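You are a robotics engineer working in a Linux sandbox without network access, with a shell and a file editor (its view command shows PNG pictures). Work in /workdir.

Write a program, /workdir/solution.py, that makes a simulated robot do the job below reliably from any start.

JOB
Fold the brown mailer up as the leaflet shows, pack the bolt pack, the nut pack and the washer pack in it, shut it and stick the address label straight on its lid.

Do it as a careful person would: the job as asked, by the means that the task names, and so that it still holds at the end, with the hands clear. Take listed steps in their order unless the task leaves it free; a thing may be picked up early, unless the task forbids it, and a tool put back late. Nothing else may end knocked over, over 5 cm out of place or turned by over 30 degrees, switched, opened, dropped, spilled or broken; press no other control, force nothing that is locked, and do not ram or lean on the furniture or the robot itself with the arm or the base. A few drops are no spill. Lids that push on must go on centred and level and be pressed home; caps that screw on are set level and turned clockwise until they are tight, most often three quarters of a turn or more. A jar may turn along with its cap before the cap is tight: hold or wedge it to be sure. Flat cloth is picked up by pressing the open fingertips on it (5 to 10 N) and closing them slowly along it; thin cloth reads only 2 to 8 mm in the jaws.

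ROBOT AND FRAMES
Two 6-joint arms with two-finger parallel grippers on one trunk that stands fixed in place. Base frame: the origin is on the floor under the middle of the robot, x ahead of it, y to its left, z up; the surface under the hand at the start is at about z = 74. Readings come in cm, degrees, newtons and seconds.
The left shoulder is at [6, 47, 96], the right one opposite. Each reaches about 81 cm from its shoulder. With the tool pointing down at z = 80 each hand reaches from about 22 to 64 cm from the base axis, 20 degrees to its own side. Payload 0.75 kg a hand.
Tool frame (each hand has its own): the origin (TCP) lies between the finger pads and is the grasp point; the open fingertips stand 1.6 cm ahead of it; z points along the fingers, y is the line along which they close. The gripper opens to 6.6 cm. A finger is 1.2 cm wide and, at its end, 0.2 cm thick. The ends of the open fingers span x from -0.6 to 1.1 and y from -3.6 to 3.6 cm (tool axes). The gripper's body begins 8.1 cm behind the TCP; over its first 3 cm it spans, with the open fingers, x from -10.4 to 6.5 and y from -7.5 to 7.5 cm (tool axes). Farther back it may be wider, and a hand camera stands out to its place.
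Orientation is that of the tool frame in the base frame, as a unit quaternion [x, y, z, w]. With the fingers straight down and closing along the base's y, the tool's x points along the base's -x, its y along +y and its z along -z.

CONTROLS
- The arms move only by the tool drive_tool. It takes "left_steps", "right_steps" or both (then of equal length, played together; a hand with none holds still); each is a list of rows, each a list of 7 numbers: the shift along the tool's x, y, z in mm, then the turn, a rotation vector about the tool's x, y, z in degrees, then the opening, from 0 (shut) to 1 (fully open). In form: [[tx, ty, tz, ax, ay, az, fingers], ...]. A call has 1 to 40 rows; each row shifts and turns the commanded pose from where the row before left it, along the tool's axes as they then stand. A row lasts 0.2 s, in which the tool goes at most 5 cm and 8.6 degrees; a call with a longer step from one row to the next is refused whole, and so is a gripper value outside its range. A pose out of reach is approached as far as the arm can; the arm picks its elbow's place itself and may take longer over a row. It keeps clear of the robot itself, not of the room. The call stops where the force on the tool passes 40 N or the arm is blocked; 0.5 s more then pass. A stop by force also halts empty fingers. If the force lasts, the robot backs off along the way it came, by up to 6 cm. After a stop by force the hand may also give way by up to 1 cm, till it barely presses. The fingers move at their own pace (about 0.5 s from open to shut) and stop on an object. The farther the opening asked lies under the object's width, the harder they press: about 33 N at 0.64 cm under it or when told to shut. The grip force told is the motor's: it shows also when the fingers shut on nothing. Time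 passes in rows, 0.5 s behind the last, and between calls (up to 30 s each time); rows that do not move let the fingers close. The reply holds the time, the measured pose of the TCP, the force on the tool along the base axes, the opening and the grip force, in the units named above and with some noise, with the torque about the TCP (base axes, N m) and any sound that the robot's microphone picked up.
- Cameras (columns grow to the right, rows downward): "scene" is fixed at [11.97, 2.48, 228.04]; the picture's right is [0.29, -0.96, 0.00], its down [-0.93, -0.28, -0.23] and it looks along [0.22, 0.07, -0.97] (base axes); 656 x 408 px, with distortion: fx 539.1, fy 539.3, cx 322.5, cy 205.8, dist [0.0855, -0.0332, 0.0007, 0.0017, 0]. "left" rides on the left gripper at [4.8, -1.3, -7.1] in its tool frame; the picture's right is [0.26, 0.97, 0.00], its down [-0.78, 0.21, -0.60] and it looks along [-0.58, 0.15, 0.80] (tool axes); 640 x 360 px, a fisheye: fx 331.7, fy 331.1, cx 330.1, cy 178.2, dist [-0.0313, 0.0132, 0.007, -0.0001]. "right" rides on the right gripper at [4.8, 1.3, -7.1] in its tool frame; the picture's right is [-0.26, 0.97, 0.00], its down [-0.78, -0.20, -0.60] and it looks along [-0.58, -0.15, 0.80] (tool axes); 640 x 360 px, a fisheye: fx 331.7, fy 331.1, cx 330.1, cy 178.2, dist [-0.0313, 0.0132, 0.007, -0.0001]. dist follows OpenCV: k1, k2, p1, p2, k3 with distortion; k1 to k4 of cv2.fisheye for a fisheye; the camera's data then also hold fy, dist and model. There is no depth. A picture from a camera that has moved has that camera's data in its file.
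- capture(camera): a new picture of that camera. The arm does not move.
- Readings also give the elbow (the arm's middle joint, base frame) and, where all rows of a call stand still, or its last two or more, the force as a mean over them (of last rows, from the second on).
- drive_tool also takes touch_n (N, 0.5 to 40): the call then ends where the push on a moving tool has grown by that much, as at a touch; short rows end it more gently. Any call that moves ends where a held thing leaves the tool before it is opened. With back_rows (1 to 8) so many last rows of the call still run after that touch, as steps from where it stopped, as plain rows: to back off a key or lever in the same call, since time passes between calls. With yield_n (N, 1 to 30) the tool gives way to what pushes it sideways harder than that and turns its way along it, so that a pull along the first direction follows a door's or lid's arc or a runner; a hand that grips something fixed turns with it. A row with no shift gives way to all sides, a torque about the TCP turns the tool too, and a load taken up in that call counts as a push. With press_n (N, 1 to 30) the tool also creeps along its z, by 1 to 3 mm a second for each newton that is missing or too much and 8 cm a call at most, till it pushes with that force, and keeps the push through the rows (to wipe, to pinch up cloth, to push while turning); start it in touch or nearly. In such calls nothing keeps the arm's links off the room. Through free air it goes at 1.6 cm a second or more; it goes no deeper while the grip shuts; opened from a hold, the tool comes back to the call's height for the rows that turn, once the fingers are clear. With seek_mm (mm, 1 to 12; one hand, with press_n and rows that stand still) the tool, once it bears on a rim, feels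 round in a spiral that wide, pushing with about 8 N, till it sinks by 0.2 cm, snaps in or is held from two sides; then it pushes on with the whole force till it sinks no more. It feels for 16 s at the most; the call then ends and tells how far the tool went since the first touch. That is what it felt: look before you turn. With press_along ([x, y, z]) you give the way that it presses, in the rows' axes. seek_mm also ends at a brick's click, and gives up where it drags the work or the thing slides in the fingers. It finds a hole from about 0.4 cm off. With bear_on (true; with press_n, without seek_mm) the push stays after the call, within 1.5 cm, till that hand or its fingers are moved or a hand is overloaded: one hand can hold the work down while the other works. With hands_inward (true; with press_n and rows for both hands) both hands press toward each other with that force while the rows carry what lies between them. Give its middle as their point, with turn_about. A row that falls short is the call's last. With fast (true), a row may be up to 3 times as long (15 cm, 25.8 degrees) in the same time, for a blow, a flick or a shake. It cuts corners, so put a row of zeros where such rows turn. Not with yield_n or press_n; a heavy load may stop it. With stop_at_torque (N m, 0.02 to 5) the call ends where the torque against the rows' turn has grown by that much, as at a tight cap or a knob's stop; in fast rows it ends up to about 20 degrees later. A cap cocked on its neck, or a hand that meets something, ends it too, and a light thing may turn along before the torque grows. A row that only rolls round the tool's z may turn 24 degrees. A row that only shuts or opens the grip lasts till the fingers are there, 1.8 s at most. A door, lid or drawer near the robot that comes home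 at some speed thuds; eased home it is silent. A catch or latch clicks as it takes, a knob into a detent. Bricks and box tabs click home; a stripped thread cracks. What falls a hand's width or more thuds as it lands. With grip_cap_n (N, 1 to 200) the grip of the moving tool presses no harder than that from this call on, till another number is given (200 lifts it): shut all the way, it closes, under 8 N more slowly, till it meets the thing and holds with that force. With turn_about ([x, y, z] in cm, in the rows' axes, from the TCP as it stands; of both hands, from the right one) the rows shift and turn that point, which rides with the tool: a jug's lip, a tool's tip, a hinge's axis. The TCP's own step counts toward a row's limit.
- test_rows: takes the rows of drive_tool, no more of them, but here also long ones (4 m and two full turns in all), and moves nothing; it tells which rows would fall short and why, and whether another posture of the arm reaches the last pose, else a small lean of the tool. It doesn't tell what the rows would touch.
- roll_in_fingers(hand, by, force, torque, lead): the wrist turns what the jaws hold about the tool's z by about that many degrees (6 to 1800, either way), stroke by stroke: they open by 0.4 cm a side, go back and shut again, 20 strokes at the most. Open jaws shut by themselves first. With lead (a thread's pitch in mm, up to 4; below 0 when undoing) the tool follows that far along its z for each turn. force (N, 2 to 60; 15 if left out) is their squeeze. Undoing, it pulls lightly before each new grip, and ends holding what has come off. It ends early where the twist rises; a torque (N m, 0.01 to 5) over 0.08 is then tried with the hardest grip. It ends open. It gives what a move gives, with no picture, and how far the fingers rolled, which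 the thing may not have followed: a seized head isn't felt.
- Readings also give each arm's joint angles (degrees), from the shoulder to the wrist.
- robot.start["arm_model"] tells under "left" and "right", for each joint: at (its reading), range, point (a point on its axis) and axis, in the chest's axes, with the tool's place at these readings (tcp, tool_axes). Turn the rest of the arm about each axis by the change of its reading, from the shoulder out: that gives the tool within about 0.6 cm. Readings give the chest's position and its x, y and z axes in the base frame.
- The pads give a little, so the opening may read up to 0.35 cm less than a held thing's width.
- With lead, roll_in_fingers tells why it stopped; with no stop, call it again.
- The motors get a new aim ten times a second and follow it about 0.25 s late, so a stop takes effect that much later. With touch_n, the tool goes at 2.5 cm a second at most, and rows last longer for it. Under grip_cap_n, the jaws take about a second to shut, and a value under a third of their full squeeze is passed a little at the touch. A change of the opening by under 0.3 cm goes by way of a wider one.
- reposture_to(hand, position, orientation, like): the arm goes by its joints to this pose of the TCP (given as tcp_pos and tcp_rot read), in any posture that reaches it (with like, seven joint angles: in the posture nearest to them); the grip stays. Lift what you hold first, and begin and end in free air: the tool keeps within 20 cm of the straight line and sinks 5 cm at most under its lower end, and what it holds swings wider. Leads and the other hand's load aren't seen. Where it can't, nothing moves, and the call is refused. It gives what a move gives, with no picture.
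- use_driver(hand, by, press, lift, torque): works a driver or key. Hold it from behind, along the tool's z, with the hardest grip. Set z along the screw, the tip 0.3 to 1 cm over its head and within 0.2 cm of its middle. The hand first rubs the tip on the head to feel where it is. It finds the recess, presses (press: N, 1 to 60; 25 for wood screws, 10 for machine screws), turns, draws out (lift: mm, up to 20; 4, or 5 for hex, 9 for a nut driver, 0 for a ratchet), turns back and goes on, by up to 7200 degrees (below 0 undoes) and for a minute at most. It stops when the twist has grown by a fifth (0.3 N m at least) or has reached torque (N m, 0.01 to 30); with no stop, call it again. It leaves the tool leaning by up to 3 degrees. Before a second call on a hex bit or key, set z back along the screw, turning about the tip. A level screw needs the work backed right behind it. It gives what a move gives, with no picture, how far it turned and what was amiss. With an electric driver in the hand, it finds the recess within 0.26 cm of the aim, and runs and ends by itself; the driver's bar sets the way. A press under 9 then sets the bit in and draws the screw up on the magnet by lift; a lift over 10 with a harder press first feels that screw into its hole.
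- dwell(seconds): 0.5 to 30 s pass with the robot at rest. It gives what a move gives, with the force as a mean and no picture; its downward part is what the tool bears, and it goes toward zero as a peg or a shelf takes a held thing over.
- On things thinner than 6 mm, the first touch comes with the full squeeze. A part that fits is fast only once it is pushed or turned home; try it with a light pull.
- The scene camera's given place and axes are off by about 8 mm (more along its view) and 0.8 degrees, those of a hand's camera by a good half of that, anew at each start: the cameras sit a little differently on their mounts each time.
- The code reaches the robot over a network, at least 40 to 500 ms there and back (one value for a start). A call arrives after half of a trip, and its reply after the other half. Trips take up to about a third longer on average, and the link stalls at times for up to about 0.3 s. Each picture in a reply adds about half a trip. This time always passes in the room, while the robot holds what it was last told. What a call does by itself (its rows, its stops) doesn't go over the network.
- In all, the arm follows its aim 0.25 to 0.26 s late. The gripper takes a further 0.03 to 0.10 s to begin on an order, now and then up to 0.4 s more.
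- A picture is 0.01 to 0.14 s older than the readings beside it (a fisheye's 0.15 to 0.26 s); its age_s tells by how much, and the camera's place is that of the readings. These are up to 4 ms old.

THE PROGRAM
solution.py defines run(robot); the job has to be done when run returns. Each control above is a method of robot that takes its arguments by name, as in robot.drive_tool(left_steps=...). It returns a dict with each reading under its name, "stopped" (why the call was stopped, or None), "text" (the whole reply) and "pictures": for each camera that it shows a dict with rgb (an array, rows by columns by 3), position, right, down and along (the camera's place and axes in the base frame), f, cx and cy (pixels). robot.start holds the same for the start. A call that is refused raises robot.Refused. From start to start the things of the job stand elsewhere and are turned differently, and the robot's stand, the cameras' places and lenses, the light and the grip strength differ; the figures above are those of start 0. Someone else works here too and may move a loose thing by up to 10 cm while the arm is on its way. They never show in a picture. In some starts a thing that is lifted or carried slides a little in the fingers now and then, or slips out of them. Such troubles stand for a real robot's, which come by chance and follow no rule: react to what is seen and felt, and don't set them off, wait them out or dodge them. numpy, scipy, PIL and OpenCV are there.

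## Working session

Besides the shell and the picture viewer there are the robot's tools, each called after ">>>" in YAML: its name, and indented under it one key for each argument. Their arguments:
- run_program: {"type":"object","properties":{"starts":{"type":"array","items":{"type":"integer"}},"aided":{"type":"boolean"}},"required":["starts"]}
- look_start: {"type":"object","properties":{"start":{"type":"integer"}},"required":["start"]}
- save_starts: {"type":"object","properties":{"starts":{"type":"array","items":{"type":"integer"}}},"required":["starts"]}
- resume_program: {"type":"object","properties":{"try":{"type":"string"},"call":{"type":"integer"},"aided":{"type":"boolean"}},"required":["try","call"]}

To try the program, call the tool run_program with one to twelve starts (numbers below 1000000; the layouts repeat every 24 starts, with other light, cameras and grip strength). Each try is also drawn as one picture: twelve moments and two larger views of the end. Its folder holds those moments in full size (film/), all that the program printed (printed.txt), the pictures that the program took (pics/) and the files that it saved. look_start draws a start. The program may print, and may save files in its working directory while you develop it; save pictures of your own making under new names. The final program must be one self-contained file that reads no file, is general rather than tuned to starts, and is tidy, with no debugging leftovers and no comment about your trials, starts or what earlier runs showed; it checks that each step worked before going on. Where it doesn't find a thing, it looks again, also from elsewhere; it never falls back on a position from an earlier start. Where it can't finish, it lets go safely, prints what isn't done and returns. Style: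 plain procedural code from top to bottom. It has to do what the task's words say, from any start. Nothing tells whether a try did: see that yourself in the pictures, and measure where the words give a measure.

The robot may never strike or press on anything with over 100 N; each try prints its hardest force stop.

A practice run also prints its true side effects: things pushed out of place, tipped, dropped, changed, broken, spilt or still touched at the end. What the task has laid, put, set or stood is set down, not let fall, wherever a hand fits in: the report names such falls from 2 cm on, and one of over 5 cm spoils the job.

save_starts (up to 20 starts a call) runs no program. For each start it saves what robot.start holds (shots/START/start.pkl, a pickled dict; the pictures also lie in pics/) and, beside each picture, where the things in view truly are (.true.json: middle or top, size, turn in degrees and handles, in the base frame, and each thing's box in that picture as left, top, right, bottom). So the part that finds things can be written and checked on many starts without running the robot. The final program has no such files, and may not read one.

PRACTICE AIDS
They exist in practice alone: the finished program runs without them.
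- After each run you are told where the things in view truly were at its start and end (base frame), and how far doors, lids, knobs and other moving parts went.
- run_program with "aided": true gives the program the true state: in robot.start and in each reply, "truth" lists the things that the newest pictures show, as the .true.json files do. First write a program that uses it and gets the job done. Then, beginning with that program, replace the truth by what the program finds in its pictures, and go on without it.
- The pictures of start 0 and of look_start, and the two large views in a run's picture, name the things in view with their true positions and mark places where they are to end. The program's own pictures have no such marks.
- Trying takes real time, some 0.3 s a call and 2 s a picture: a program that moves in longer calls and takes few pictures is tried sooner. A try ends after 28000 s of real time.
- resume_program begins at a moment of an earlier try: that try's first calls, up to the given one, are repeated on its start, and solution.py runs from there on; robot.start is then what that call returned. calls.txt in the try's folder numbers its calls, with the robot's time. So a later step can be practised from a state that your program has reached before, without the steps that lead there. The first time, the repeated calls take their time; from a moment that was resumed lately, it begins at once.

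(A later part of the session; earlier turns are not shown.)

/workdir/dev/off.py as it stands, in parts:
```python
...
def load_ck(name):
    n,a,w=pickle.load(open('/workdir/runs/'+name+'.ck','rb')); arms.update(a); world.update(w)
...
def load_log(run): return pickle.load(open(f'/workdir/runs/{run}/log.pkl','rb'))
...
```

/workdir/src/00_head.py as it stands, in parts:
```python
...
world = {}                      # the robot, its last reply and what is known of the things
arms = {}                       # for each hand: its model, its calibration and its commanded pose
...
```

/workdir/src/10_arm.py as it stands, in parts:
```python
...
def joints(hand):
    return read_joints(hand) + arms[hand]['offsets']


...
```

```bash
cd /workdir; cat src/40_model.py src/50_travel.py
```

```text
# ---------------------------------------------------------------- the mailer as hinged panels

def panel_table():
    """Each panel: its parent, a point on its crease, the crease's axis and its corners in the flat blank."""
    def both(half):
        return half + [(-x, y) for x, y in half[::-1]]

    table = {'floor': (None, (0, 0), (0, 0), both([(8.58, -5.15), (8.58, 5.15)])),
             'front': ('floor', (0, -5.15), (-1, 0), both([(8.25, -10.15), (8.25, -5.15)])),
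             'back': ('floor', (0, 5.15), (1, 0), both([(8.25, 5.15), (8.25, 10.15)])),
             'lid': ('back', (0, 10.15), (1, 0), both([(7.5, 10.15), (7.5, 20.15)])),
             'flap': ('lid', (0, 20.15), (1, 0), both([(7.07, 20.15), (7.07, 22.7), (6.85, 23.4), (6.4, 24.0), (5.8, 24.37), (5.1, 24.5)]))}
    ear = [(8.25, 5.45), (12.55, 5.45), (12.92, 5.9), (12.92, 8.4), (10.5, 9.8), (8.25, 9.97)]
    wing = [(7.47, 10.25), (8.2, 10.45), (8.9, 10.87), (9.7, 11.6), (10.6, 12.9), (11.25, 14.0), (11.6, 14.85), (11.6, 18.13), (7.47, 19.47)]
    for side, s in (('left', -1), ('right', 1)):
        for name, parent, crease, corners in (
                (' front ear', 'front', 8.24, [(x, -y) for x, y in ear]), (' back ear', 'back', 8.24, ear), (' wing', 'lid', 7.47, wing),
                (' outer', 'floor', 8.58, [(8.58, -5.32), (13.58, -5.32), (13.58, 5.32), (8.58, 5.32)]),
                (' top', side + ' outer', 13.58, [(13.58, -4.92), (14.26, -4.92), (14.26, 4.92), (13.58, 4.92)]),
                (' inner', side + ' top', 14.26, [(14.26, -4.88), (19.05, -4.62), (19.05, 4.62), (14.26, 4.88)])):
            table[side + name] = (parent, (s * crease, 0), (0, -s), [(s * x, y) for x, y in corners])
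    panels = {}
    for name, (parent, point, axis, corners) in table.items():
        corners = np.array(corners, float)
        along = np.roll(corners, -1, axis=0) - corners
        out = np.c_[along[:, 1], -along[:, 0]] / np.linalg.norm(along, axis=1, keepdims=True)
        out *= np.sign(out[0] @ (corners[0] - corners.mean(axis=0)))
        panels[name] = dict(parent=parent, point=np.r_[point, CARD / 2], axis=np.r_[axis, 0.0], corners=corners, out=out,
                            reach=np.sum(out * corners, axis=1))
    return panels


PANELS = panel_table()
CREASES = list(PANELS)[1:]


def folded(angles):
    """For each panel, the turn and shift from the flat blank to the mailer's frame."""
    frames = {'floor': (np.eye(3), np.zeros(3))}
    for name in CREASES:
        panel = PANELS[name]
        R, p = frames[panel['parent']]
        turn = spin(angles[name] * panel['axis'])
        frames[name] = (R @ turn, p + R @ (panel['point'] - turn @ panel['point']))
    return frames


def on_panel(name, point, **changes):
    """Where a point of the flat blank lies in the mailer's frame, with some creases at other angles."""
    R, p = folded({**world['angles'], **changes})[name]
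    return R @ np.asarray(point, float) + p


def mailer_pose(place=None):
    place = world['place'] if place is None else place
    return spin(place[2] * EZ), np.array([place[0], place[1], world['table']])


def panel_distances(points, angles=None):
    """How far each point of the base frame lies from each panel."""
    R, p = mailer_pose()
    points = (points - p) @ R
    distances = {}
    for name, (R, p) in folded(angles or world['angles']).items():
        flat = (points - p) @ R
        beside = np.maximum(np.max(flat[:, :2] @ PANELS[name]['out'].T - PANELS[name]['reach'], axis=1), 0)
        distances[name] = np.hypot(beside, flat[:, 2] - CARD / 2) - CARD / 2
    return distances


# ---------------------------------------------------------------- room for the arms

FINGER_BALLS = np.array([(x, (inner + outer) / 2, z, (outer - inner) / 2) for z, low, high, inner, outer in (
    (1.5, -0.15, 0.6, 0.0, 0.3), (0.9, -0.3, 0.6, 0.05, 0.55), (0.1, -0.45, 0.6, 0.1, 0.85), (-0.9, -0.7, 0.65, 0.2, 1.3),
    (-2.1, -0.95, 0.7, 0.3, 1.75), (-3.7, -1.4, 0.8, 0.45, 2.3), (-5.3, -1.65, 1.45, 0.6, 2.5), (-6.8, -0.9, 0.9, 0.6, 2.5))
    for x in (low, (low + high) / 2, high)])
BODY_BALLS = np.array([(x, y, -8.7, 1.4) for x in (-0.7, 0.7) for y in np.linspace(-6.1, 6.1, 8)]
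                      + [(x, y, -10.7, 2.5) for x in (-1.4, 0.3) for y in (-1.2, 1.2)]
                      + [(-5.5, 0, -11.5, 2.5), (-8.1, 0, -11.5, 2.5), (0, 0, -15, 3.8), (0, 0, -18, 4), (0, 0, -21, 4)])
TIP_BALLS = np.r_[0:12, len(FINGER_BALLS):len(FINGER_BALLS) + 12]


def arm_balls(hand, q, gap):
    """Balls that fill the fingers, the gripper and the forearm: their middles and radii."""
    points, _, p, R = chain(hand, q)
    finger = FINGER_BALLS + [0, gap / 2, 0, 0]
    balls = np.vstack([finger, finger * [1, -1, 1, 1], BODY_BALLS, [(5.2, 1.3 * SIGN[hand], -8.4, 1.7), (3.2, 0, -9.5, 1.5)]])
    forearm = np.linspace(points[4], points[2], 8)[1:]
    return np.vstack([balls[:, :3] @ R.T + p, forearm]), np.r_[balls[:, 3], np.full(len(forearm), 3.8)]


def room(hand, q, gap, tips=True, angles=None, other=None):
    """The least distance of an arm from the things round it, and which thing that is."""
    centres, radii = arm_balls(hand, q, gap)
    other_centres, other_radii = arm_balls(OTHER[hand], *(other or (arms[OTHER[hand]]['aim'], arms[OTHER[hand]]['opening'] * FULL_GAP)))
    distances = panel_distances(centres, angles)
    distances['table'] = centres[:, 2] - world['table']
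    for name, (middle, yaw, half) in world['obstacles'].items():
        distances[name] = np.linalg.norm(np.maximum(np.abs((centres - middle) @ spin(yaw * EZ)) - half, 0), axis=1)
    if not tips:
        for values in distances.values():
            values[TIP_BALLS] = 99
    distances['other arm'] = np.min(np.linalg.norm(centres[:, None] - other_centres, axis=2) - other_radii, axis=1)
    return min((np.min(values - radii), name) for name, values in distances.items())


# ---------------------------------------------------------------- travel through free air

NO_PUSH = np.zeros(3)


def postures(hand, p, R):
    """All sets of joint angles, elbow up, that give this pose."""
    wrist = p - 20 * R[:, 2]
    out = wrist - arms[hand]['points'][0]
    q = np.array([SIGN[hand] * np.degrees(np.arctan2(out[1], out[0])), 20.0, 90.0, 0, 0, 0])
    for _ in range(8):
        points, axes, _, straight = chain(hand, q)
        J = np.cross(axes[:3], points[4] - points[:3]).T
        q[:3] += np.clip(np.degrees(np.linalg.solve(J.T @ J + np.eye(3), J.T @ (wrist - points[4]))), -25, 25)
    basis = frame(np.cross(axes[3], axes[4]), axes[4])
    turn = basis.T @ R @ straight.T @ basis
    roll, bend = np.degrees(np.arctan2(turn[1, 0], -turn[2, 0])), np.degrees(np.arccos(np.clip(turn[0, 0], -1, 1)))
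    twist = np.degrees(np.arctan2(turn[0, 1], turn[0, 2])) * np.sign(axes[5] @ axes[3])
    found = [solve(hand, p, R, np.r_[q[:3], wrap(roll + flip), sign * bend, wrap(twist + flip)]) for flip, sign in ((0, 1), (180, -1))]
    return [q for q in found if q is not None]


def home(hand):
    return np.array([25.0, -5, 95, 0, 85, 0]) + arms[hand]['offsets']


def swing_room(hand, first, last, gap):
    """The least room along a swing of the joints, less at its ends than is asked in its middle."""
    travel = np.abs(last - first) @ [1.0, 1.0, 0.9, 0.5, 0.5, 0.25]
    shares = np.linspace(0, 1, int(travel / 2.5) + 3)[1:-1]
    least = 99
    for k in shares[np.argsort(np.abs(shares - 0.5))]:
        least = min(least, room(hand, first + k * (last - first), gap)[0] + max(0.0, 1.7 - 0.15 * travel * min(k, 1 - k)))
        if least < 0:
            break
    return least


def way_to(hand, goal, gap):
    """Postures through which the arm swings to the goal with room to spare."""
    start = arms[hand]['aim']
    up, back = np.array([0, -16, 4, 0, 0, 0]), np.array([-18, -22, 14, 0, 0, 0])
    ways = [[], [(start + goal) / 2 + up], [start + up, goal + up], [start + back, goal + back], [start + up, goal + back],
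            [start + back, goal + up], [start + 2 * up, goal + 2 * up], [start + up, home(hand), goal + up],
            [start + back, home(hand), goal + back]]
    dice = np.random.default_rng(0)
    ways += [[end + dice.normal(size=6) * [12, 8, 10, 12, 12, 12] + up for end in (start, goal)] for _ in range(25)]
    for way in ways:
        if all(swing_room(hand, a, b, gap) > 2.0 for a, b in zip([start] + way, way + [goal])):
            return way + [goal]
    return None


def swing_to(hand, goal, gap=None):
    """Swing the arm to these joint angles, round whatever is in the way. Returns whether there was a way."""
    gap = arms[hand]['opening'] * FULL_GAP if gap is None else gap
    way = way_to(hand, goal, max(gap, arms[hand]['opening'] * FULL_GAP))
    if way is None:
        return False
    if abs(gap - arms[hand]['opening'] * FULL_GAP) > 0.01:
        play({hand: [(arms[hand]['aim'], gap / FULL_GAP, NO_PUSH)]})
    for q in way:
        stopped = reposture(hand, q)
        if stopped:
            raise GiveUp('the %s arm was stopped on its way: %s' % (hand, stopped))
    return True


def fit_postures(hand, poses):
    """The postures at the first pose from which the hand can follow the other poses, the best first."""
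    rated = []
    for q in postures(hand, *poses[0][:2]):
        try:
            route = np.array([q] + [step[0] for step in plan(hand, poses[1:], 15, 40, start=(q, 1.0, NO_PUSH))])
        except GiveUp:
            continue
        rated.append((np.abs(q - arms[hand]['aim']).max() + 0.5 * abs(q[3]) + 10 * max(0, 20 - np.abs(route[:, 4]).min()), q))
    return [q for _, q in sorted(rated, key=lambda pair: pair[0])]


def approach(hand, poses):
    """Travel to the first of these poses, in a posture from which the others can be reached."""
    for q in fit_postures(hand, poses):
        if swing_to(hand, q, poses[0][2]):
            return
    raise GiveUp('the %s hand finds no way to %s' % (hand, np.round(poses[0][0], 1)))


def go_home(hand):
    if not swing_to(hand, home(hand)):
        raise GiveUp('the %s arm finds no way back' % hand)


def at(R, point, where, gap=None, push=NO_PUSH):
    """The pose in which a point of the tool lies at `where`; the axes, place and push are in the mailer's frame."""
    turn, origin = mailer_pose()
    return origin + turn @ (np.asarray(where, float) - R @ point), turn @ R, gap, turn @ np.asarray(push, float)


def where_is(hand, point):
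    """Where a point of the tool is, in the mailer's frame."""
    (p, R), (turn, origin) = tool_pose(hand), mailer_pose()
    return (p + R @ point - origin) @ turn


def fingertip(y=0.0):
    return np.array([TIP_X, y, TIP])


def backed(pose, by, gap=None):
    """The pose drawn back along the fingers."""
    return pose[0] - by * pose[1][:, 2], pose[1], pose[2] if gap is None else gap, NO_PUSH


def raised(pose, by, gap=None):
    return pose[0] + by * EZ, pose[1], pose[2] if gap is None else gap, NO_PUSH


def pointing(hand, azimuth, elevation, roll):
    """Tool axes in the mailer's frame. The hand comes in from its own side, `azimuth` round toward the front and
    `elevation` above the table. At roll 0 its camera is on top; at roll 90 it is on the side of the lid."""
    z = -np.array([SIGN[hand] * cosd(azimuth) * cosd(elevation), -sind(azimuth) * cosd(elevation), sind(elevation)])
    level = np.array([-sind(azimuth) * SIGN[hand], -cosd(azimuth), 0]) * SIGN[hand]
    return frame(z, -level) @ spin(SIGN[hand] * roll * EZ)


def lowest_tip(R, gap):
    """The corner of the fingertips that touches the table first."""
    corners = np.array([(x, s * (gap / 2 + 0.1), TIP) for x in (-0.28, 0.72) for s in (-1, 1)])
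    heights = corners @ R[2]
    return corners[heights < heights.min() + 0.08].mean(axis=0)
```

```bash
cd /workdir; cat src/60_fold.py
```

```text
# ---------------------------------------------------------------- folding the tray

SET_TIME = 4.0                  # a crease must be held this long to take its set


def wait(seconds):
    world['reply'] = world['robot'].dwell(seconds=seconds)


def press_down(hand, R, X, Y, force, gap=0.0, height=CARD):
    """Set the fingertips on the card and leave them pressing."""
    tip = lowest_tip(R, gap)
    poses = [backed(at(R, tip, (X, Y, height), gap), 8), at(R, tip, (X, Y, height + 0.8), gap), at(R, tip, (X, Y, CARD), gap, -force * EZ)]
    approach(hand, poses)
    move(hand, poses[1:2], 8)
    settle(hand, 0.2)
    move(hand, poses[2:], 2.5)


def here(hand, gap=None, push=NO_PUSH):
    return *chain(hand, arms[hand]['aim'])[2:], gap, push


def let_go(hand, by=8.0):
    """Take the load off the fingertips and draw them back."""
    move(hand, [raised(here(hand), 0.5), backed(raised(here(hand), 0.5), by)], 10)


def across_wall(hand, plane, slope):
    """Tool axes for jaws astride a plane through the X axis, `plane` degrees up from the front. Within that plane
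    the fingers rise by `slope` toward the hand's own side."""
    return spin((90 - plane) * EX) @ pointing(hand, 0, slope, 180)


def shifted(pose, by, turn=NO_PUSH, about=NO_PUSH):
    """The pose turned about a point and shifted, all in the mailer's frame."""
    axes, origin = mailer_pose()
    turn, about = spin(axes @ turn), origin + axes @ about
    return about + turn @ (pose[0] - about) + axes @ by, turn @ pose[1], *pose[2:]


def pinch_front_up(hand, lean):
    """With one fingertip on the floor and the other on the front wall's edge, lever the wall off the table."""
    s = SIGN[hand]
    reach = 0.65 + 5 * cosd(world['angles']['front']) + 0.15 * sind(world['angles']['front'])

    def pose(lean, z, gap, span, force=0.0):
        return at(across_wall(hand, 90 + lean, 72), np.array([0.72, -s * span / 2, TIP]), (4 * s, -4.5, z), gap, -force * EZ)

    wide = reach + 0.55
    approach(hand, [pose(-3, 6, wide, wide), pose(-3, CARD, wide, wide), pose(lean, CARD, wide, wide)])
    move(hand, [pose(-3, 1.1, wide, wide)], 6)
    settle(hand)
    move(hand, [pose(-3, 0.25, wide, wide, 15)], 2)
    move(hand, [pose(-3, 0.25, reach - 0.9, reach - 0.2, 15)], 2.5, grip_cap_n=11)
    span = finger_gap(hand)
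    note('closed', hand)
    move(hand, [pose(angle, 0.25, span - 1.0, span, 15) for angle in np.linspace(-3, lean, 4)[1:]] + [pose(lean, 0.25, span - 1.0, span, 15)] * 15, 12, 41)
    note('pinched', hand)
    move(hand, [pose(lean, 0.25, 6.4, span, 8), pose(lean, 1.2, 6.4, 6.4), pose(lean, 7, 6.4, 6.4)], 8, 15, grip_cap_n=200)


GRIPS = {'front': (42, 2.5, 2.6), 'back': (35, 6.5, 2.6)}       # the fingers' slope, X and distance from the crease


def wall_grip(hand, wall, angle, gap=0.0, force=0.0):
    """The pose in which a hand holds the front or the back wall at this angle."""
    slope, X, up = GRIPS[wall]
    toward = -1 if wall == 'front' else 1
    where = on_panel(wall, (X * SIGN[hand], toward * (5.15 + up + arms[hand].get('short', 0.0)), CARD / 2), **{wall: angle})
    return at(across_wall(hand, angle if wall == 'front' else 180 - angle, slope), fingertip(), where, gap, -force * EZ)


def turn_wall(hand, wall, angle, force=6.0):
    """Turn the gripped wall about its crease."""
    first = world['angles'][wall]
    move(hand, [wall_grip(hand, wall, a, force=force) for a in np.linspace(first, angle, 2 + int(abs(angle - first) / 10))], 8)
    world['angles'][wall] = angle


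def seat_wall(hand, wall):
    """Press the crease on the table and learn from that how far from it the fingers hold the wall."""
    turn_wall(hand, wall, 85)
    note('seat', hand)
    arms[hand]['short'] += np.clip(lag(hand)[2], -0.5, 2.0)


def overfold(hand, wall, most):
    """Turn the gripped wall well past upright, let the crease take its set and bring the wall back."""
    seat_wall(hand, wall)
    turn_wall(hand, wall, most)
    wait(SET_TIME)
    note('set', hand)
    turn_wall(hand, wall, 82)
    note('back', hand)


def grip_front_wall(hand):
    """Get the jaws astride the front wall and shut them."""
    s, first, (slope, X, up) = SIGN[hand], world['angles']['front'], GRIPS['front']
    plane = max(52, first)
    depth = min(5 - up, (5 * sind(first) - 0.65) / sind(plane))
    arms[hand]['short'] = 5 - up - depth

    def astride(angle, gap, clear):
        R, edge = across_wall(hand, plane, slope), on_panel('front', (X * s, -10.15, 0), front=angle)
        return at(R, fingertip(s * gap / 2), edge + depth * np.array([0, cosd(plane), -sind(plane)]) - clear * EY, gap)

    touching = 0.3 + depth * np.tan(np.radians(plane - first))
    before = astride(first, touching + 2.6, 1.3)
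    closing = [astride(first, touching + 2.6 * k, 0.2 + 1.1 * k) for k in np.linspace(1, 0, 7)]
    closing += [astride(first + k * (plane - first), (1 - k) * touching, 0.0) for k in np.linspace(0, 1, 6)[1:]]
    approach(hand, [raised(backed(before, 4), 4), before] + [wall_grip(hand, 'front', angle) for angle in np.linspace(plane, 132, 8)])
    move(hand, [backed(before, 2)], 8)
    settle(hand)
    move(hand, closing + closing[-1:] * 3, 4)
    world['angles']['front'] = plane
    note('gripped', hand)


def let_wall_go(hand, by=9.0):
    clear = backed(here(hand, 2.5), by)
    move(hand, [here(hand, 2.5)] * 3 + [clear, raised(clear, 2)], 9)


def level_mailer(hand, wall):
    """Slacken the grip for a moment, so that the mailer lies flat on the table again."""
    move(hand, [wall_grip(hand, wall, 90, 1.2)] * 5 + [wall_grip(hand, wall, 90)] * 4 + [wall_grip(hand, wall, 90, force=10)])


def carry(hand, wall, place):
    """Slide the mailer by the gripped wall to this place."""
    first, poses = world['place'], []
    for k in np.linspace(0, 1, 6):
        world['place'] = first + k * (place - first)
        poses.append(wall_grip(hand, wall, world['angles'][wall]))
    move(hand, poses, 6, 20)


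def grip_back_wall(hand):
    """The other hand tips the blank up by its front wall, so that this one can get astride the back wall."""
    holder, lift = OTHER[hand], 4.0 * EZ - 1.0 * EY + 2.0 * SIGN[hand] * EX
    arms[hand]['short'] = 0.0
    middle = on_panel('back', (0, 5.15 + GRIPS['back'][2], CARD / 2))
    grip = shifted(wall_grip(hand, 'back', 0, FULL_GAP), NO_PUSH, 28 * EX, middle)
    grip = shifted(grip, lift, 12 * EX, -5.15 * EY)
    poses = [shifted(grip, 9 * SIGN[hand] * EX), grip]
    approach(hand, poses + [wall_grip(hand, 'back', angle) for angle in np.linspace(60, 132, 8)])
    move(holder, [shifted(wall_grip(holder, 'front', 35), lift)], 6)
    note('tipped', holder)
    move(hand, [grip], 7)
    move(hand, [here(hand, 0.0)] * 4)
    note('astride', hand, holder)
    let_wall_go(holder, 4.5)
    note('gripped', hand, holder)
    move(hand, [raised(wall_grip(hand, 'back', 50), 2), wall_grip(hand, 'back', 60)], 6)
    world['angles'].update(back=60, front=60)
    go_home(holder)


def flatten_front(hand, most=160):
    """Press the front wall nearly flat on the floor, so that it springs back no farther than upright."""
    R, first = pointing(hand, 55, 60, 180), world['angles']['front']

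    def pose(angle, clear=0.0, force=0.0):
        return at(R, fingertip(), on_panel('front', (SIGN[hand] * 2.0, -9.2, -0.4 - clear), front=angle), 0.0,
                  force * np.array([0, sind(angle), cosd(angle)]))

    start = shifted(pose(first), -2.2 * EY)
    arc = [pose(angle, force=np.interp(angle, [120, 150], [3, 12])) for angle in np.r_[first:most:15, most]]
    approach(hand, [raised(start, 5), start] + arc)
    move(hand, [start], 8)
    settle(hand, 0.2)
    move(hand, arc, 5)
    wait(SET_TIME)
    note('flat', hand, OTHER[hand])
    move(hand, [pose(angle) for angle in np.arange(most, 79, -16)] + [pose(80, 0.6), raised(pose(80, 1.0), 5)], 7)


def fold_ear(hand, wall, most):
    """Push one ear round, past square, with the shut fingers."""
    name, s, toward = '%s %s ear' % (hand, wall), SIGN[hand], -1 if wall == 'front' else 1

    def pose(angle, clear=0.0, force=0.0):
        share = np.clip(angle / 145, 0, 1)
        R = pointing(hand, 5 - 12 * share, 56, -60) if wall == 'front' else pointing(hand, 10, 47, -100)
        where = on_panel(name, (s * 12.0, toward * 6.5, -0.35 - clear), **{name: angle})
        normal = folded({**world['angles'], name: angle})[name][0][:, 2]
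        return at(R, fingertip(), where, 0.0, force * normal)

    first = world['angles'][name]
    poses = [raised(shifted(pose(first, 1.2), (s * EX + toward * EY) * 2), 4), pose(first, 1.2)] + [pose(angle, force=2) for angle in np.r_[first:most:15, most]]
    approach(hand, poses)
    move(hand, poses[1:2], 8)
    settle(hand, 0.2)
    move(hand, poses[2:], 5)
    wait(SET_TIME)
    note(name, hand)
    move(hand, [pose(angle) for angle in np.arange(most, 69, -15)] + [pose(70, 0.5), backed(pose(70, 0.5), 4), raised(backed(pose(70, 0.5), 7), 3)], 9)


def raise_side(hand, wall):
    """The other hand tilts the mailer by the wall that it holds; this one reaches under a side and pushes it upright."""
    holder, s, name = OTHER[hand], SIGN[hand], hand + ' outer'
    R = pointing(hand, 45, 34, 180)

    def pose(angle, clear=0.0, force=0.0):
        return at(R, fingertip(), on_panel(name, (s * 13.0, -2.8, -0.4 - clear), **{name: angle}), 0.0,
                  force * np.array([-s * sind(angle), 0, cosd(angle)]))

    under = at(R, fingertip(), (s * 14.0, -3.6, 1.2), 0.0)
    outside = shifted(under, -3.9 * EY)
    arc = [pose(angle, force=2) for angle in (35, 50, 65, 80, 94)]
    approach(hand, [raised(outside, 5), outside, under] + arc)
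    move(hand, [outside], 8)
    move(holder, [shifted(wall_grip(holder, wall, 90), NO_PUSH, -9 * s * EY, -8.58 * s * EX)], 6, 10)
    note('lifted', holder)
    move(hand, [under], 6)
    play({hand: plan(hand, arc[:1], 3), holder: plan(holder, [wall_grip(holder, wall, 90, force=12)], 5, 10)})
    note('lowered', holder, hand)
    move(hand, arc[1:], 5)
    wait(SET_TIME)
    note('raised', hand)
    move(hand, [pose(70), pose(50), pose(45, 0.5), backed(pose(45, 0.5), 8)], 8)


def roll_side(hand):
    """Roll a side's inner half over the ears, pinch the two halves together and press the tab into its slot."""
    s, holder = SIGN[hand], OTHER[hand]

    def pose(X, z, elevation, gap, force=0.0):
        """The outer fingertip is at X and z, or as far out from there as the wall's top keeps a finger that leans in."""
        R = spin(np.interp(elevation, [30, 80], [0, 22]) * EX) @ pointing(hand, 0, elevation, -90)
        return at(R, fingertip(-s * gap / 2), (s * (X + (5.2 - z) * max(0.0, -cosd(elevation))), -0.5, z), gap, -force * EZ)

    def rolled(top, inner, force):
        spot = on_panel(hand + ' inner', (s * 17.1, 0, 0), **{hand + ' outer': 90, hand + ' top': top, hand + ' inner': inner})
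        across, up = 8.73 - s * spot[0], spot[2] - 2.9
        return pose(8.73, 2.9, np.degrees(np.arctan2(across, up)), np.hypot(across, up), force)

    first = pose(*np.abs(on_panel(hand + ' outer', (13.6 * s, 0, -1.3))[::2]), 32, 0.0)
    steps = [pose(11.8, 4.4, 32, 1.5), pose(12.3, 3.5, 31, 6.0), pose(10.6, 3.1, 31, 6.0), pose(9.2, 2.9, 33, 5.5), rolled(60, 10, 2),
             rolled(88, 10, 3), rolled(97, 25, 3), rolled(97, 42, 3), pose(8.73, 2.9, 99, 2.5, 3),
             pose(8.73, 2.85, 95, 2.0, 2), pose(8.73, 2.8, 92, 1.5, 2), pose(8.73, 2.75, 89, 1.1, 2)]
    beside = shifted(first, -8.5 * EY + 0.5 * EZ)
    approach(hand, [raised(beside, 4), beside, first] + steps)
    move(hand, [beside, first], 7)
    for step in steps:
        move(hand, [step], 4, 20)
        note('roll', hand)
    move(hand, [(*steps[-1][:2], 0.0, steps[-1][3])] * 3)
    note('pinched', hand, holder)
    check('pinched_' + hand)
    for elevation in (95, 101, 106):
        move(hand, [(*pose(8.73, 2.7, elevation, 1.0)[:2], 0.0, -8 * EZ)])
        note('pressed', hand, holder)
    move(hand, [pose(9.3, 2.7, 90, 2.6)] * 2 + [pose(9.6, 9, 90, 2.6)], 6)
    note('free', hand)
```

```bash
cd /workdir; cat dev/devlib.py dev/common.py dev/e17.py dev/e18.py dev/o.sh; cat dev/off.py dev/opt.py dev/dry.py dev/tmp.py
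```

```text
# ================================================================ development only
import pickle, sys, time, os, traceback
np.set_printoptions(precision=2, suppress=True, linewidth=200)
OUT = open('out.txt', 'w', buffering=1) if 'runs' in os.getcwd() else sys.stdout
def say(*a): print(*a, file=OUT)
class Proxy:
    def __init__(s, robot, n=0):
        s.robot = robot; s.start = robot.start; s.Refused = robot.Refused; s.n = n
        s.log = [dict(name='start', k={}, r=robot.start, n=n)]; s.truth = robot.start.get('truth')
    def __getattr__(s, name):
        def f(**k):
            r = getattr(s.robot, name)(**k); s.n += 1
            s.log.append(dict(name=name, k=k, r=r, n=s.n, aim={h: arms[h].get('aim') for h in arms}, cal={h: (arms[h]['offsets'], arms[h]['mount']) for h in arms},
                              world={a: b for a, b in world.items() if a not in ('robot', 'reply')}))
            if r.get('truth'): s.truth = r['truth']
            extra = [l for l in r['text'].split('\n') if 'out of reach' in l or not l.startswith(('clock', 'left', 'right', 'chest', 'taken', 'stops so far'))]
            if extra: say('   >>', s.n, extra)
            if r.get('stopped') and 'left the tool' not in r['text'] and not world.get('tolerate'): world['reply'] = r; note('STOP', *HANDS); raise GiveUp('force stop')
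            return r
        return f
def check(name):
    pickle.dump((world['robot'].n, arms, {k: v for k, v in world.items() if k != 'robot'}), open(name + '.ck', 'wb'))
    say('CHECK', name, 'call', world['robot'].n, 't', world['reply']['clock'])
def thing(n):
    for t in world['robot'].truth or []:
        if t['name'] == n: return t
LONG = {'front': 'front wall', 'back': 'back wall', 'lid': 'lid', 'flap': 'tuck flap'}
for _s in HANDS: LONG.update({_s + ' ' + a: _s + ' ' + b for a, b in (('front ear', 'front ear'), ('back ear', 'back ear'), ('wing', 'lid wing'), ('outer', 'outer wall'), ('top', 'wall top'), ('inner', 'inner wall'))})
def true_angles(truth=None):
    T = {t['name']: t for t in truth or world['robot'].truth or []}
    return {k: T['brown mailer ' + v]['now'] for k, v in LONG.items() if 'now' in T.get('brown mailer ' + v, {})}
def angles():
    A = true_angles()
    return ' '.join(''.join(w[0] for w in LONG[k].split()) + '=%.0f' % A[k] for k in LONG if k in A)
def true_place(truth=None):
    T = {t['name']: t for t in truth or world['robot'].truth or []}
    t = T['brown mailer']; x = np.array([t['centre'][0], t['centre'][1], t['yaw']], float)
    if t['tilt'] > 1: return x
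    rows = [(np.array(T[n]['pivot'][:2]), np.array(v)) for n, v in (('brown mailer front wall', (0, -5.15)), ('brown mailer back wall', (0, 5.15)),
            ('brown mailer left outer wall', (-8.58, 0)), ('brown mailer right outer wall', (8.58, 0))) if n in T and 'pivot' in T[n]]
    return robust_fit(lambda y: np.concatenate([spin(y[2] * EZ)[:2, :2] @ v + y[:2] - p for p, v in rows] + [(y - x) * [1, 1, .1]]), x, [1, 1, 1], [.2, .2])
def note(tag, *hands):
    t = thing('brown mailer')
    s = ' '.join('%s lag%s F%s g%.2f' % (h[0], lag(h), world['reply'][h + '_ft_force'], finger_gap(h)) for h in hands)
    say(world['robot'].n, 't%.0f' % world['reply']['clock'], tag, s, '|', (t['centre'], t['yaw'], t['tilt']) if t else '', angles())
def run(robot):
    if RESUME:
        n, a, w = pickle.load(open('/workdir/runs/' + RESUME + '.ck', 'rb'))
        px = Proxy(robot, n); arms.update(a); world.update(w); world['robot'] = px
    else:
        px = Proxy(robot)
    try: main(px)
    except Exception: say(traceback.format_exc()); print(traceback.format_exc()[-300:])
    finally: pickle.dump(px.log, open('log.pkl', 'wb'))
RESUME = None
DOWN = frame(-EZ, EY)
def mp(x, y, z):
    R, p = mailer_pose(); return R @ np.array([x, y, z], float) + p
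def views(h, centre):
    s = 1 if h == 'left' else -1
    out = []
    for roll, tilt, side, dist in ((-20, 10, 0, 27), (40, 5, 22, 26), (95, 25, -10, 30), (115, 30, 5, 26), (30, 15, -28, 27)):
        arm_dir = unit(np.r_[centre[:2] - [6, 47 * s], 0])
        across = np.cross(EZ, arm_dir)
        R = spin(arm_dir * side * s) @ spin(-across * tilt) @ frame(-EZ, spin(s * (roll - 50) * EZ) @ across * 1.0)
        al = R @ [-.58, .15 * s, .8]
        eye = centre - al * dist; p = eye - R @ [4.8, -1.3 * s, -7.1]
        q = solve(h, p, R, [50, 30, 80, 0, 60, 0])
        if q is not None and p[2] > 82: out.append(q)
    return out
def calib(robot):
    set_up_arms(robot)
    world.update(place=true_place(), angles=dict.fromkeys(CREASES, 0.0), obstacles={'trunk': (np.array([-10., 0, 60]), 0, np.array([26.5, 60, 23.5]))})
    world['true0'] = true_place()
    for h in HANDS: go_home(h)
    pics = []
    for h in HANDS:
        for q in views(h, mp(0, 4, 0)):
            if swing_to(h, q, FULL_GAP): pics.append(look(h))
            else: say('no way', h, q)
        go_home(h)
    t = time.time()
    place, shares = calibrate(pics, world['place'] + [1, -1, 1])
    say(place, world['place'], world['table'], np.array(shares), time.time() - t, [(arms[h]['offsets'], arms[h]['mount']) for h in HANDS])
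    world['place'] = place; world['true0'] = true_place()
def camto(h, eye, target, up):
    s = 1 if h == 'right' else -1
    Rc = Rotation.from_matrix(np.column_stack([[-.26*s,.97,0],[-.78,-.2*s,-.6],[-.58,-.15*s,.8]])).as_matrix()
    R = frame(np.array(target, float) - eye, np.array(up, float)) @ Rc.T
    return (np.array(eye) - R @ [4.8, 1.3 * s, -7.1], R, None, np.zeros(3))
def sync():
    """shift the calibrated place by how far the truth moved; take the true angles"""
    t = true_place()
    if 'frame' not in world: world['frame'] = world['place'] - world['true0']
    world['place'] = t + world['frame']
    world['angles'].update(true_angles())
def report(h, poses, tag='', angles=None):
    """least room of the body along the poses"""
    qs = fit_postures(h, poses)
    if not qs: say(tag, h, 'UNREACHABLE'); return
    route = plan(h, poses[1:], start=(qs[0], poses[0][2] / FULL_GAP, NO_PUSH))
    r = min((*room(h, q, o * FULL_GAP, False, angles), k) for k, (q, o, _) in enumerate(route))
    Q = np.array([q for q, _, _ in route])
    say(tag, h, 'room %.1f %s at %d/%d' % (*r, len(route)), Q.min(0).round(), Q.max(0).round())
def observe():
    world['obstacles']['feeder'] = (np.array([54.9, -29.7, 77.75]), -93, np.array([6, 6.5, 3.75]))
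    sync(); note('observed')
def shift_to(hand, x):
    move(hand, [here(hand, None, -5 * EZ)])
    p, R, _, _ = here(hand); d = np.array([x - world['place'][0], 0, 0])
    move(hand, [(p + d, R, None, -5 * EZ)], 4)
    if DRY: world['place'] = world['place'] + d
DRY = False
def expect(**k): pass
_approach = approach
def approach(hand, poses):
    try: _approach(hand, poses)
    except GiveUp:
        for k, p in enumerate(poses):
            say('  pose', k, [(q.round().astype(int), room(hand, q, p[2] or 0)) for q in postures(hand, *p[:2])])
            if k > 3: break
        say('  fit', fit_postures(hand, poses)); raise
def main(robot):
    observe(); carry('left', 'back', np.array([43.5, 5.5, -90.])); turn_wall('left', 'back', 89, 10); observe(); check('carried')
    flatten_front('right'); expect(front=92); observe(); check('flat')
    fold_ear('right', 'back', 145); expect(**{'right back ear': 85}); observe(); check('ear1')
    fold_ear('right', 'front', 142); expect(**{'right front ear': 85}); observe(); check('ears')
    flatten_front('right', 93); observe(); check('repush')
    raise_side('right', 'back'); expect(**{'right outer': 50}); observe(); check('side')
    roll_side('right'); observe(); look('right')
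def main(robot):
    level_mailer('left', 'back'); observe()
    roll_side('right'); observe(); look('right')
#!/bin/bash
# o.sh run [first last]
sed 's/ [a-z]*=-\?0\b//g' /workdir/runs/$1*/out.txt | sed -n "${2:-1},${3:-\$}p" | cut -c1-${W:-220}
# offline: load the library with a saved start
import pickle, glob, sys, numpy as np
src=''.join(open(f).read() for f in sorted(glob.glob('/workdir/src/[0-8]*.py')))+open('/workdir/dev/devlib.py').read()
exec(compile(src,'lib','exec'),globals())
class Fake:
    def __init__(s,start): s.start=start; s.Refused=Exception
    def reposture_to(s,**k): return dict(s.start,stopped=None,text='')
def load_start(n): set_up_arms(Fake(pickle.load(open(f'/workdir/shots/{n}/start.pkl','rb'))))
def load_ck(name):
    n,a,w=pickle.load(open('/workdir/runs/'+name+'.ck','rb')); arms.update(a); world.update(w)
def show(im,name='m'): cv2.imwrite(f'/workdir/v/{name}.png',np.ascontiguousarray(im[:,:,::-1]))
def load_log(run): return pickle.load(open(f'/workdir/runs/{run}/log.pkl','rb'))
def pics_of(log,cal=False):
    out=[]; last=log[0]['r']
    for l in log:
        if l['name']=='capture':
            c=l['k']['camera']; p=dict(l['r']['pictures'][c],camera=c,n=l['n'],truth=l['r'].get('truth'),cal=l['cal'],world=l['world'],reply=last)
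            if c in HANDS:
                world['reply']=last; p['q']=read_joints(c)
            out.append(p)
        elif l['name']!='test_rows': last=l['r']
    return out
exec(open('/workdir/dev/off.py').read()); exec(open('/workdir/dev/common.py').read())
load_start(20)
world.update(place=np.array([42,0,-90.]), angles=dict.fromkeys(CREASES, 0.0), obstacles={'trunk': (np.array([-10., 0, 60]), 0, np.array([26.5, 60, 23.5]))})
world['obstacles']['feeder']=(np.array([45,-30,77.75]),0,np.array([20,8,3.75]))
for h in HANDS: arms[h]['aim']=home(h)
def A(**k): return {**world['angles'], **{a.replace('_',' '):b for a,b in k.items()}}
def best_q(h,pose):
    qs=postures(h,*pose[:2])
    return min(qs,key=lambda q:abs(q[3])+10*max(0,20-abs(q[4]))) if qs else None
def rate(h,poses,angle_sets,other=None):
    """least room over poses (each with its list of angle sets)"""
    worst=(99,''); q=None
    for k,(pose,sets) in enumerate(zip(poses,angle_sets)):
        q=best_q(h,pose) if q is None else solve(h,*pose[:2],q)
        if q is None: return (-50,'reach%d'%k),None
        for a in sets:
            r=room(h,q,pose[2],False,a,other); worst=min(worst,(round(float(r[0]),1),r[1]+'@%d'%k))
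    return worst,q
def draw(items,angles,name='m'):
    """items: (hand,q,gap). three orthographic views in the mailer frame"""
    R,p=mailer_pose(); ims=[]
    for ax,ay in ((0,1),(0,2),(1,2)):
        im=np.full((420,500,3),255,np.uint8)
        def px(v): return (int(250+9*v[ax]),int((230 if ay==1 else 380)-9*v[ay]))
        if ay==2: cv2.line(im,(0,380),(500,380),(0,150,0))
        for (h,q,g),col in zip(items,((200,0,0),(0,0,200),(0,150,150),(150,0,150))):
            c,r=arm_balls(h,q,g)
            for ci,ri in zip((c-p)@R,r): cv2.circle(im,px(ci),int(9*ri),col,1)
        for n,(Rp,pp) in folded(angles).items():
            c=PANELS[n]['corners']; v=np.c_[c,np.full(len(c),.15)]@Rp.T+pp
            cv2.polylines(im,[np.array([px(x) for x in v])],True,(120,70,0),2)
        ims.append(im)
    show(np.hstack(ims),name)
# kinematic dry run: dry.py eN.py x0 [angles]
import sys
exec(open('/workdir/dev/opt.py').read()); exec(open('/workdir/dev/'+sys.argv[1]).read()); DRY=True
world['place'][0]=float(sys.argv[2])
if len(sys.argv)>3: world['angles'].update(eval(sys.argv[3]))
import inspect
def play(routes,**o):
    for h,route in routes.items():
        worst={}
        for q,op,_ in route:
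            c,r=arm_balls(h,q,op*FULL_GAP); oc,orr=arm_balls(OTHER[h],arms[OTHER[h]]['aim'],arms[OTHER[h]]['opening']*FULL_GAP)
            d=panel_distances(c); d['table']=c[:,2]-74
            for v in d.values(): v[TIP_BALLS]=99
            m,y,hf=world['obstacles']['trunk']; d['TRUNK']=np.linalg.norm(np.maximum(np.abs(c-m)-hf,0),axis=1)
            m,y,hf=world['obstacles']['feeder']; d['FEEDER']=np.linalg.norm(np.maximum(np.abs(c-m)-hf,0),axis=1)
            d['OTHER']=np.min(np.linalg.norm(c[:,None]-oc,axis=2)-orr,axis=1)
            for n,v in d.items(): worst[n]=min(worst.get(n,99),np.min(v-r))
        Q=np.array([q for q,_,_ in route]); who=[f.function for f in inspect.stack()[1:6] if f.function not in('reposture','move','<module>','main')]
        bad=' '.join('%s %.1f'%(n,v) for n,v in sorted(worst.items(),key=lambda t:t[1]) if v<(3.2 if n in('TRUNK',) else 1.5 if n in('OTHER','FEEDER') else 0.7))
        if bad or who[-1] in sys.argv[4:] or (np.abs(Q[:,4]).min()<12 and who[0]!='swing_to'): print(h[0],who[0],who[-1],len(route),Q[-1].round().astype(int),'q4min %d'%np.abs(Q[:,4]).min(),bad)
        world['rows']=world.get('rows',0)+len(route)+3
        arms[h].update(aim=route[-1][0],opening=route[-1][1],push=route[-1][2])
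def reposture(h,q):
    play({h:[(arms[h]['aim']+k*(q-arms[h]['aim']),arms[h]['opening'],NO_PUSH) for k in np.linspace(0,1,8)]})
def nothing(*a,**k): pass
settle=wait=note=check=look=observe=nothing
def finger_gap(h): return arms[h]['opening']*FULL_GAP+0.7
def joints(h): return arms[h]['aim']
def lag(h): return np.zeros(3)
def expect(**k): world['angles'].update(k)
main(None); print('time',world['rows']*.2)
def main(robot):
    arms["left"].update(short=0, opening=0); arms["left"]["aim"]=best_q("left", wall_grip("left","back",90))
    observe()
    flatten_front('right'); expect(front=92); observe(); check('flat')
    fold_ear('right', 'back', 145); expect(**{'right back ear': 85}); observe(); check('ear1')
    fold_ear('right', 'front', 142); expect(**{'right front ear': 85}); observe(); check('ears')
    flatten_front('right', 93); observe(); check('repush')
    raise_side('right', 'back'); expect(**{'right outer': 50}); observe(); check('side')
    roll_side('right'); observe(); look('right')
```

```bash
cd /workdir; dev/o.sh 037 | sed 's/ l[a-z]*=-\?[0-9]*//g' | cut -c1-260; echo; dev/o.sh 032 | sed 's/ l[a-z]*=-\?[0-9]*//g' | cut -c1-260 | tail -40
```

```text
104 t222 observed  | ([45.2, 4.1, 74.2], -88.0, 0) bw=91
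108 t230 roll r lag[ 0.21 -0.15 -0.16] F[-0.9, -1.5, -4.8] g1.46 | ([45.2, 4.1, 74.2], -88.0, 0) rfe=86 rbe=89 rlw=-1 row=67 rwt=1
109 t231 roll r lag[ 0.22 -0.42 -0.28] F[-0.2, -1.7, -6.3] g5.94 | ([45.1, 4.1, 74.2], -88.0, 1) rfe=88 rbe=89 rlw=-1 row=82 rwt=2 riw=2
110 t233 roll r lag[ 0.28 -0.36  0.28] F[-7.2, -5.1, 5.2] g5.94 | ([45.1, 4.1, 74.2], -88.0, 1) rfe=90 rbe=90 rlw=-1 row=90 rwt=7 riw=6
111 t234 roll r lag[ 0.46 -0.43  0.26] F[-7.7, -7.6, 5.0] g5.54 | ([45.2, 4.1, 74.2], -88.0, 0) rfe=90 rbe=90 rlw=-1 row=90 rwt=25 riw=12
112 t236 roll r lag[ 0.71 -0.52  0.16] F[0.3, -2.2, -1.8] g5.05 | ([45.1, 4.2, 74.1], -89.0, 0) rfe=90 rbe=90 rlw=-1 row=90 rwt=48 riw=12
113 t238 roll r lag[ 0.53 -0.3  -0.04] F[1.3, -0.6, -2.0] g4.24 | ([45.1, 4.2, 74.1], -89.0, 0) rfe=90 rbe=90 rlw=-1 row=90 rwt=89 riw=10
114 t239 roll r lag[0.21 0.   0.13] F[-6.1, -7.3, 5.3] g3.27 | ([45.1, 4.2, 74.1], -89.0, 0) rfe=89 rbe=89 rlw=-1 row=89 rwt=98 riw=26
115 t241 roll r lag[ 1.1  -0.58  0.45] F[-4.8, -10.4, 6.5] g3.16 | ([45.7, 3.9, 74.3], -85.0, 1) rfe=89 rbe=89 rlw=-1 row=89 rwt=98 riw=43
116 t242 roll r lag[ 2.4  -0.84  1.53] F[-3.8, -12.4, 11.4] g2.73 | ([46.5, 3.6, 74.7], -81.0, 4) rfe=90 rbe=89 rlw=-1 row=89 rwt=98 riw=61
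117 t243 roll r lag[ 1.38 -0.3   1.45] F[3.5, 1.4, 3.3] g2.19 | ([45.9, 3.9, 74.8], -84.0, 4) rfe=89 rbe=89 rlw=-1 row=89 rwt=98 riw=61
118 t244 roll r lag[1.01 0.1  1.22] F[8.5, 9.2, 1.3] g1.73 | ([45.6, 3.9, 74.7], -86.0, 4) rfe=89 rbe=89 rlw=-1 row=89 rwt=98 riw=61
119 t245 roll r lag[0.65 0.2  0.83] F[8.9, 10.9, 0.0] g1.65 | ([45.4, 4.0, 74.4], -87.0, 2) rfe=89 rbe=89 rlw=-1 row=89 rwt=98 riw=62
120 t246 pinched r lag[0.64 0.2  0.82] F[8.6, 10.2, -0.4] g1.65 l lag[-0.05 -0.05 -0.15] F[-3.5, 0.2, 12.4] g0.22 | ([45.4, 4.0, 74.4], -87.0, 2) rfe=89 rbe=89 rlw=-1 row=89 rwt=98 riw=62
CHECK pinched_right call 120 t 245.9
121 t247 pressed r lag[1.16 0.26 1.27] F[-3.3, -9.2, 13.2] g1.70 l lag[ 0.   -0.   -0.16] F[-1.7, 0.8, 11.3] g0.24 | ([45.7, 3.8, 74.6], -85.0, 3) rfe=89 rbe=89 rlw=-1 row=89 rwt=97 riw=62
122 t248 pressed r lag[1.8  0.41 1.86] F[-4.6, -11.3, 16.0] g1.89 l lag[ 0.18  0.08 -0.08] F[-2.3, 1.8, 13.0] g0.27 | ([46.2, 3.7, 74.9], -83.0, 4) rfe=89 rbe=89 rlw=-1 row=89 rwt=97 riw=62
123 t248 pressed r lag[2.14 0.62 2.68] F[-6.7, -14.9, 18.9] g2.05 l lag[0.3  0.23 0.07] F[-3.1, 1.9, 16.1] g0.27 | ([46.5, 3.7, 75.4], -82.0, 6) rfe=89 rbe=89 rlw=-1 row=89 rwt=96 riw=63
124 t251 free r lag[ 0.06 -0.06 -0.25] F[-0.2, 0.6, -5.5] g2.62 | ([45.4, 4.1, 74.4], -88.0, 2) rfe=85 rbe=89 rlw=-1 row=52 rwt=57 riw=35
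124 t251 observed  | ([45.4, 4.1, 74.4], -88.0, 2) rfe=85 rbe=89 rlw=-1 row=52 rwt=57 riw=35

67 t135 observed  | ([42.9, 2.5, 74.4], -93.0, 2) fw=70 bw=83
69 t139 observed  | ([43.2, 4.6, 74.3], -90.0, 1) fw=70 bw=90
75 t152 flat r lag[0.12 0.04 0.44] F[-7.3, -8.1, 9.3] g0.00 l lag[ 0.18  0.54 -0.07] F[5.3, -1.3, 4.6] g0.24 | ([44.0, 4.8, 74.1], -87.0, 0) fw=143 bw=91 rfe=-14
76 t155 observed  | ([43.8, 4.9, 74.2], -88.0, 0) fw=84 bw=91 rfe=-1
CHECK flat call 76 t 155.1
81 t167 right front ear r lag[-0.5   0.69  0.06] F[-6.5, -7.7, 2.8] g0.00 | ([43.4, 5.1, 74.2], -91.0, 0) fw=78 bw=90 rfe=144
82 t171 observed  | ([43.4, 5.1, 74.2], -91.0, 0) bw=90 rfe=83
CHECK ear1 call 82 t 170.8
87 t182 right back ear r lag[ 0.3  -0.16  0.01] F[-3.1, -4.3, 2.6] g0.00 | ([43.4, 5.0, 74.2], -90.0, 0) bw=90 rfe=83 rbe=151
88 t186 observed  | ([43.4, 5.0, 74.2], -90.0, 0) bw=90
CHECK ears call 88 t 186.1
91 t191 lifted l lag[-0.12 -0.03  0.08] F[-6.5, 1.6, 5.3] g0.22 | ([43.7, 4.4, 75.1], -90.0, 5) bw=90 rfe=83
93 t194 lowered l lag[ 0.63  1.26 -0.11] F[-1.7, 4.2, 7.0] g0.24 r lag[-0.12 -0.16 -0.31] F[-2.0, -4.7, -7.7] g0.00 | ([44.9, 5.2, 74.4], -87.0, 3) bw=93 rfe=83 row=31
95 t201 raised r lag[-0.19  0.22 -0.11] F[-2.8, -6.4, 2.8] g0.00 | ([44.4, 5.4, 74.2], -91.0, 0) bw=91 rfe=89 rbe=89 row=88
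96 t203 observed  | ([44.5, 5.3, 74.2], -90.0, 0) bw=91
CHECK side call 96 t 203.4
100 t211 roll r lag[-0.04 -0.26 -0.3 ] F[-1.3, -1.1, -6.1] g1.46 | ([44.5, 5.3, 74.2], -90.0, 0) rfe=83 rbe=88 rlw=-1 row=69 rwt=1
101 t213 roll r lag[ 0.35 -0.77 -0.5 ] F[-1.6, -4.4, -6.4] g5.16 | ([44.4, 5.3, 74.3], -90.0, 1) rfe=90 rbe=90 rlw=-1 row=91 rwt=14 riw=10
102 t214 roll r lag[ 0.69 -0.63 -0.12] F[0.4, -2.4, -4.4] g5.16 | ([44.4, 5.3, 74.3], -91.0, 1) rfe=92 rbe=94 rlw=-1 row=91 rwt=44 riw=11
103 t216 roll r lag[ 0.65 -0.33  0.53] F[-6.1, -8.9, 3.3] g4.97 | ([44.3, 5.4, 74.1], -91.0, 0) rfe=96 rbe=93 rlw=-1 row=91 rwt=66 riw=12
104 t218 roll r lag[0.44 0.06 0.68] F[-3.8, -6.7, 3.8] g4.29 | ([44.3, 5.3, 74.1], -91.0, 0) rfe=95 rbe=89 rlw=-1 row=89 rwt=77 riw=26
105 t219 roll r lag[ 1.04 -0.23  1.07] F[-3.0, -6.9, 6.7] g3.43 | ([44.7, 5.1, 74.2], -89.0, 0) rfe=89 rbe=89 rlw=-1 row=87 rwt=75 riw=49
106 t220 roll r lag[ 1.8  -0.42  1.85] F[-6.2, -13.6, 11.4] g2.00 | ([45.1, 5.0, 74.2], -86.0, 0) rfe=89 rbe=89 rlw=-1 row=88 rwt=73 riw=78
107 t222 roll r lag[ 1.8  -0.12  2.04] F[8.0, 7.1, 5.6] g1.11 | ([45.1, 5.1, 74.1], -87.0, 0) rfe=90 rbe=89 rlw=-1 row=89 rwt=71 riw=103
108 t223 pinched r lag[ 1.71 -0.12  2.  ] F[4.8, 3.3, 6.7] g0.92 l lag[ 0.67  1.21 -0.13] F[0.8, 4.0, 6.9] g0.24 | ([45.1, 5.1, 74.1], -87.0, 0) rfe=90 rbe=90 rlw=-1 row=90 rwt=69 riw=111
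CHECK pinched_right call 108 t 223.4
109 t227 free r lag[ 0.16 -0.18 -0.23] F[0.8, 0.8, -4.8] g2.62 | ([44.3, 4.9, 74.3], -90.0, 1) rfe=83 rbe=88 rlw=-1 row=52 rwt=40 riw=60
109 t227 observed  | ([44.3, 4.9, 74.3], -90.0, 1) rfe=83 rbe=88 rlw=-1 row=52 rwt=40 riw=60
```

```bash
cd /workdir; cat > dev/t2.py <<'E'
exec(open('/workdir/dev/off.py').read())
load_ck('037_start20/pinched_right')
print(arms['right']['limits'])
for l in load_log('037_start20'):
    if l['n']>=112 and 'aim' in l:
        r=l['r']; world['reply']=r
        q=joints('right'); print(l['n'], l['aim']['right'].round(0), (q-l['aim']['right']).round(1), r['right_ft_force'], r['right_moment'], r['right_gripper_force'], r['right_finger_gap'])
print(r['text'])
for t in r['truth']: print(t)
E
python3 dev/t2.py; ls runs/037_start20 runs/037_start20/film runs/037_start20/pics
```

```text
[[-175.  175.]
 [-104.   70.]
 [   2.  178.]
 [-175.  175.]
 [-105.  126.]
 [-175.  175.]]
112 [ 36.  45.  86.  71.  38. -24.] [-0.8 -0.1 -0.2 -0.4 -0.1  0.4] [0.3, -2.2, -1.8] [0.07, -0.08, -0.09] 0.1 5.05
113 [44. 43. 84. 29. 28. 15.] [-0.6  0.3 -0.4  0.3  0.2  0.1] [1.3, -0.6, -2.0] [0.04, 0.12, 0.01] 0.5 4.24
114 [ 50.  45.  78. -10.  34.  53.] [-0.3  0.  -0.3  0.5 -0.  -0.1] [-6.1, -7.3, 5.3] [0.09, -0.04, 0.01] 1.2 3.27
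115 [ 53.  49.  69. -21.  48.  63.] [-1.3 -0.3 -0.4  0.5 -0.2  0.5] [-4.8, -10.4, 6.5] [0.92, -0.01, -0.17] 1.3 3.16
116 [ 56.  57.  55. -25.  65.  65.] [-2.5 -0.7 -1.5  0.3 -0.3  1.8] [-3.8, -12.4, 11.4] [2.02, -0.28, -0.48] 3.2 2.73
117 [ 55.  53.  61. -24.  59.  65.] [-1.3 -1.1 -0.7  0.2 -0.2  1.1] [3.5, 1.4, 3.3] [1.24, -0.4, -0.29] 3.1 2.19
118 [ 54.  51.  65. -23.  54.  65.] [-0.8 -0.7 -1.   0.2 -0.1  0.9] [8.5, 9.2, 1.3] [0.74, -0.05, -0.41] 7.3 1.73
119 [ 53.  49.  69. -22.  49.  64.] [-0.4 -0.4 -0.7 -0.2 -0.1  1.2] [8.9, 10.9, 0.0] [0.48, 0.11, -0.41] 20.2 1.65
120 [ 53.  49.  69. -22.  49.  64.] [-0.4 -0.4 -0.6 -0.1 -0.3  1.2] [8.6, 10.2, -0.4] [0.47, -0.06, -0.39] 19.7 1.65
121 [ 54.  52.  63. -24.  58.  65.] [-1.1 -1.  -0.6  0.9 -1.4  2.3] [-3.3, -9.2, 13.2] [2.89, -0.56, -0.18] 21.1 1.7
122 [ 56.  57.  55. -26.  67.  66.] [-1.8 -1.4 -1.2  1.6 -2.   3. ] [-4.6, -11.3, 16.0] [4.27, -0.42, -0.25] 24.6 1.89
123 [ 56.  61.  47. -28.  75.  66.] [-2.  -2.4 -1.   1.8 -2.7  3.4] [-6.7, -14.9, 18.9] [4.92, -0.46, -0.38] 25.5 2.05
124 [ 53.  44.  67. -20.  57.  61.] [-0.1  0.4 -0.4 -0.   0.3 -0.2] [-0.2, 0.6, -5.5] [0.05, -0.04, -0.02] 0.1 2.62
runs/037_start20:
calls.txt
film
film.png
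log.pkl
out.txt
pics
pinched_right.ck
printed.txt
solution.py

runs/037_start20/film:
00_216s.png
01_216s.png
02_228s.png
03_228s.png
04_228s.png
05_228s.png
06_241s.png
07_241s.png
08_241s.png
09_241s.png
10_251s.png
11_251s.png

runs/037_start20/pics:
165_right.json
165_right.pngTraceback (most recent call last):
  File "/workdir/dev/t2.py", line 7, in <module>
    q=joints('right'); print(l['n'], l['aim']['right'].round(0), (q-l['aim']['right']).round(1), r['right_ft_force'], r['right_moment'], r['right_gripper_force'], r['right_finger_gap'])
  File "lib", line 140, in joints
  File "lib", line 133, in read_joints
KeyError: 'right_joint angles'
```

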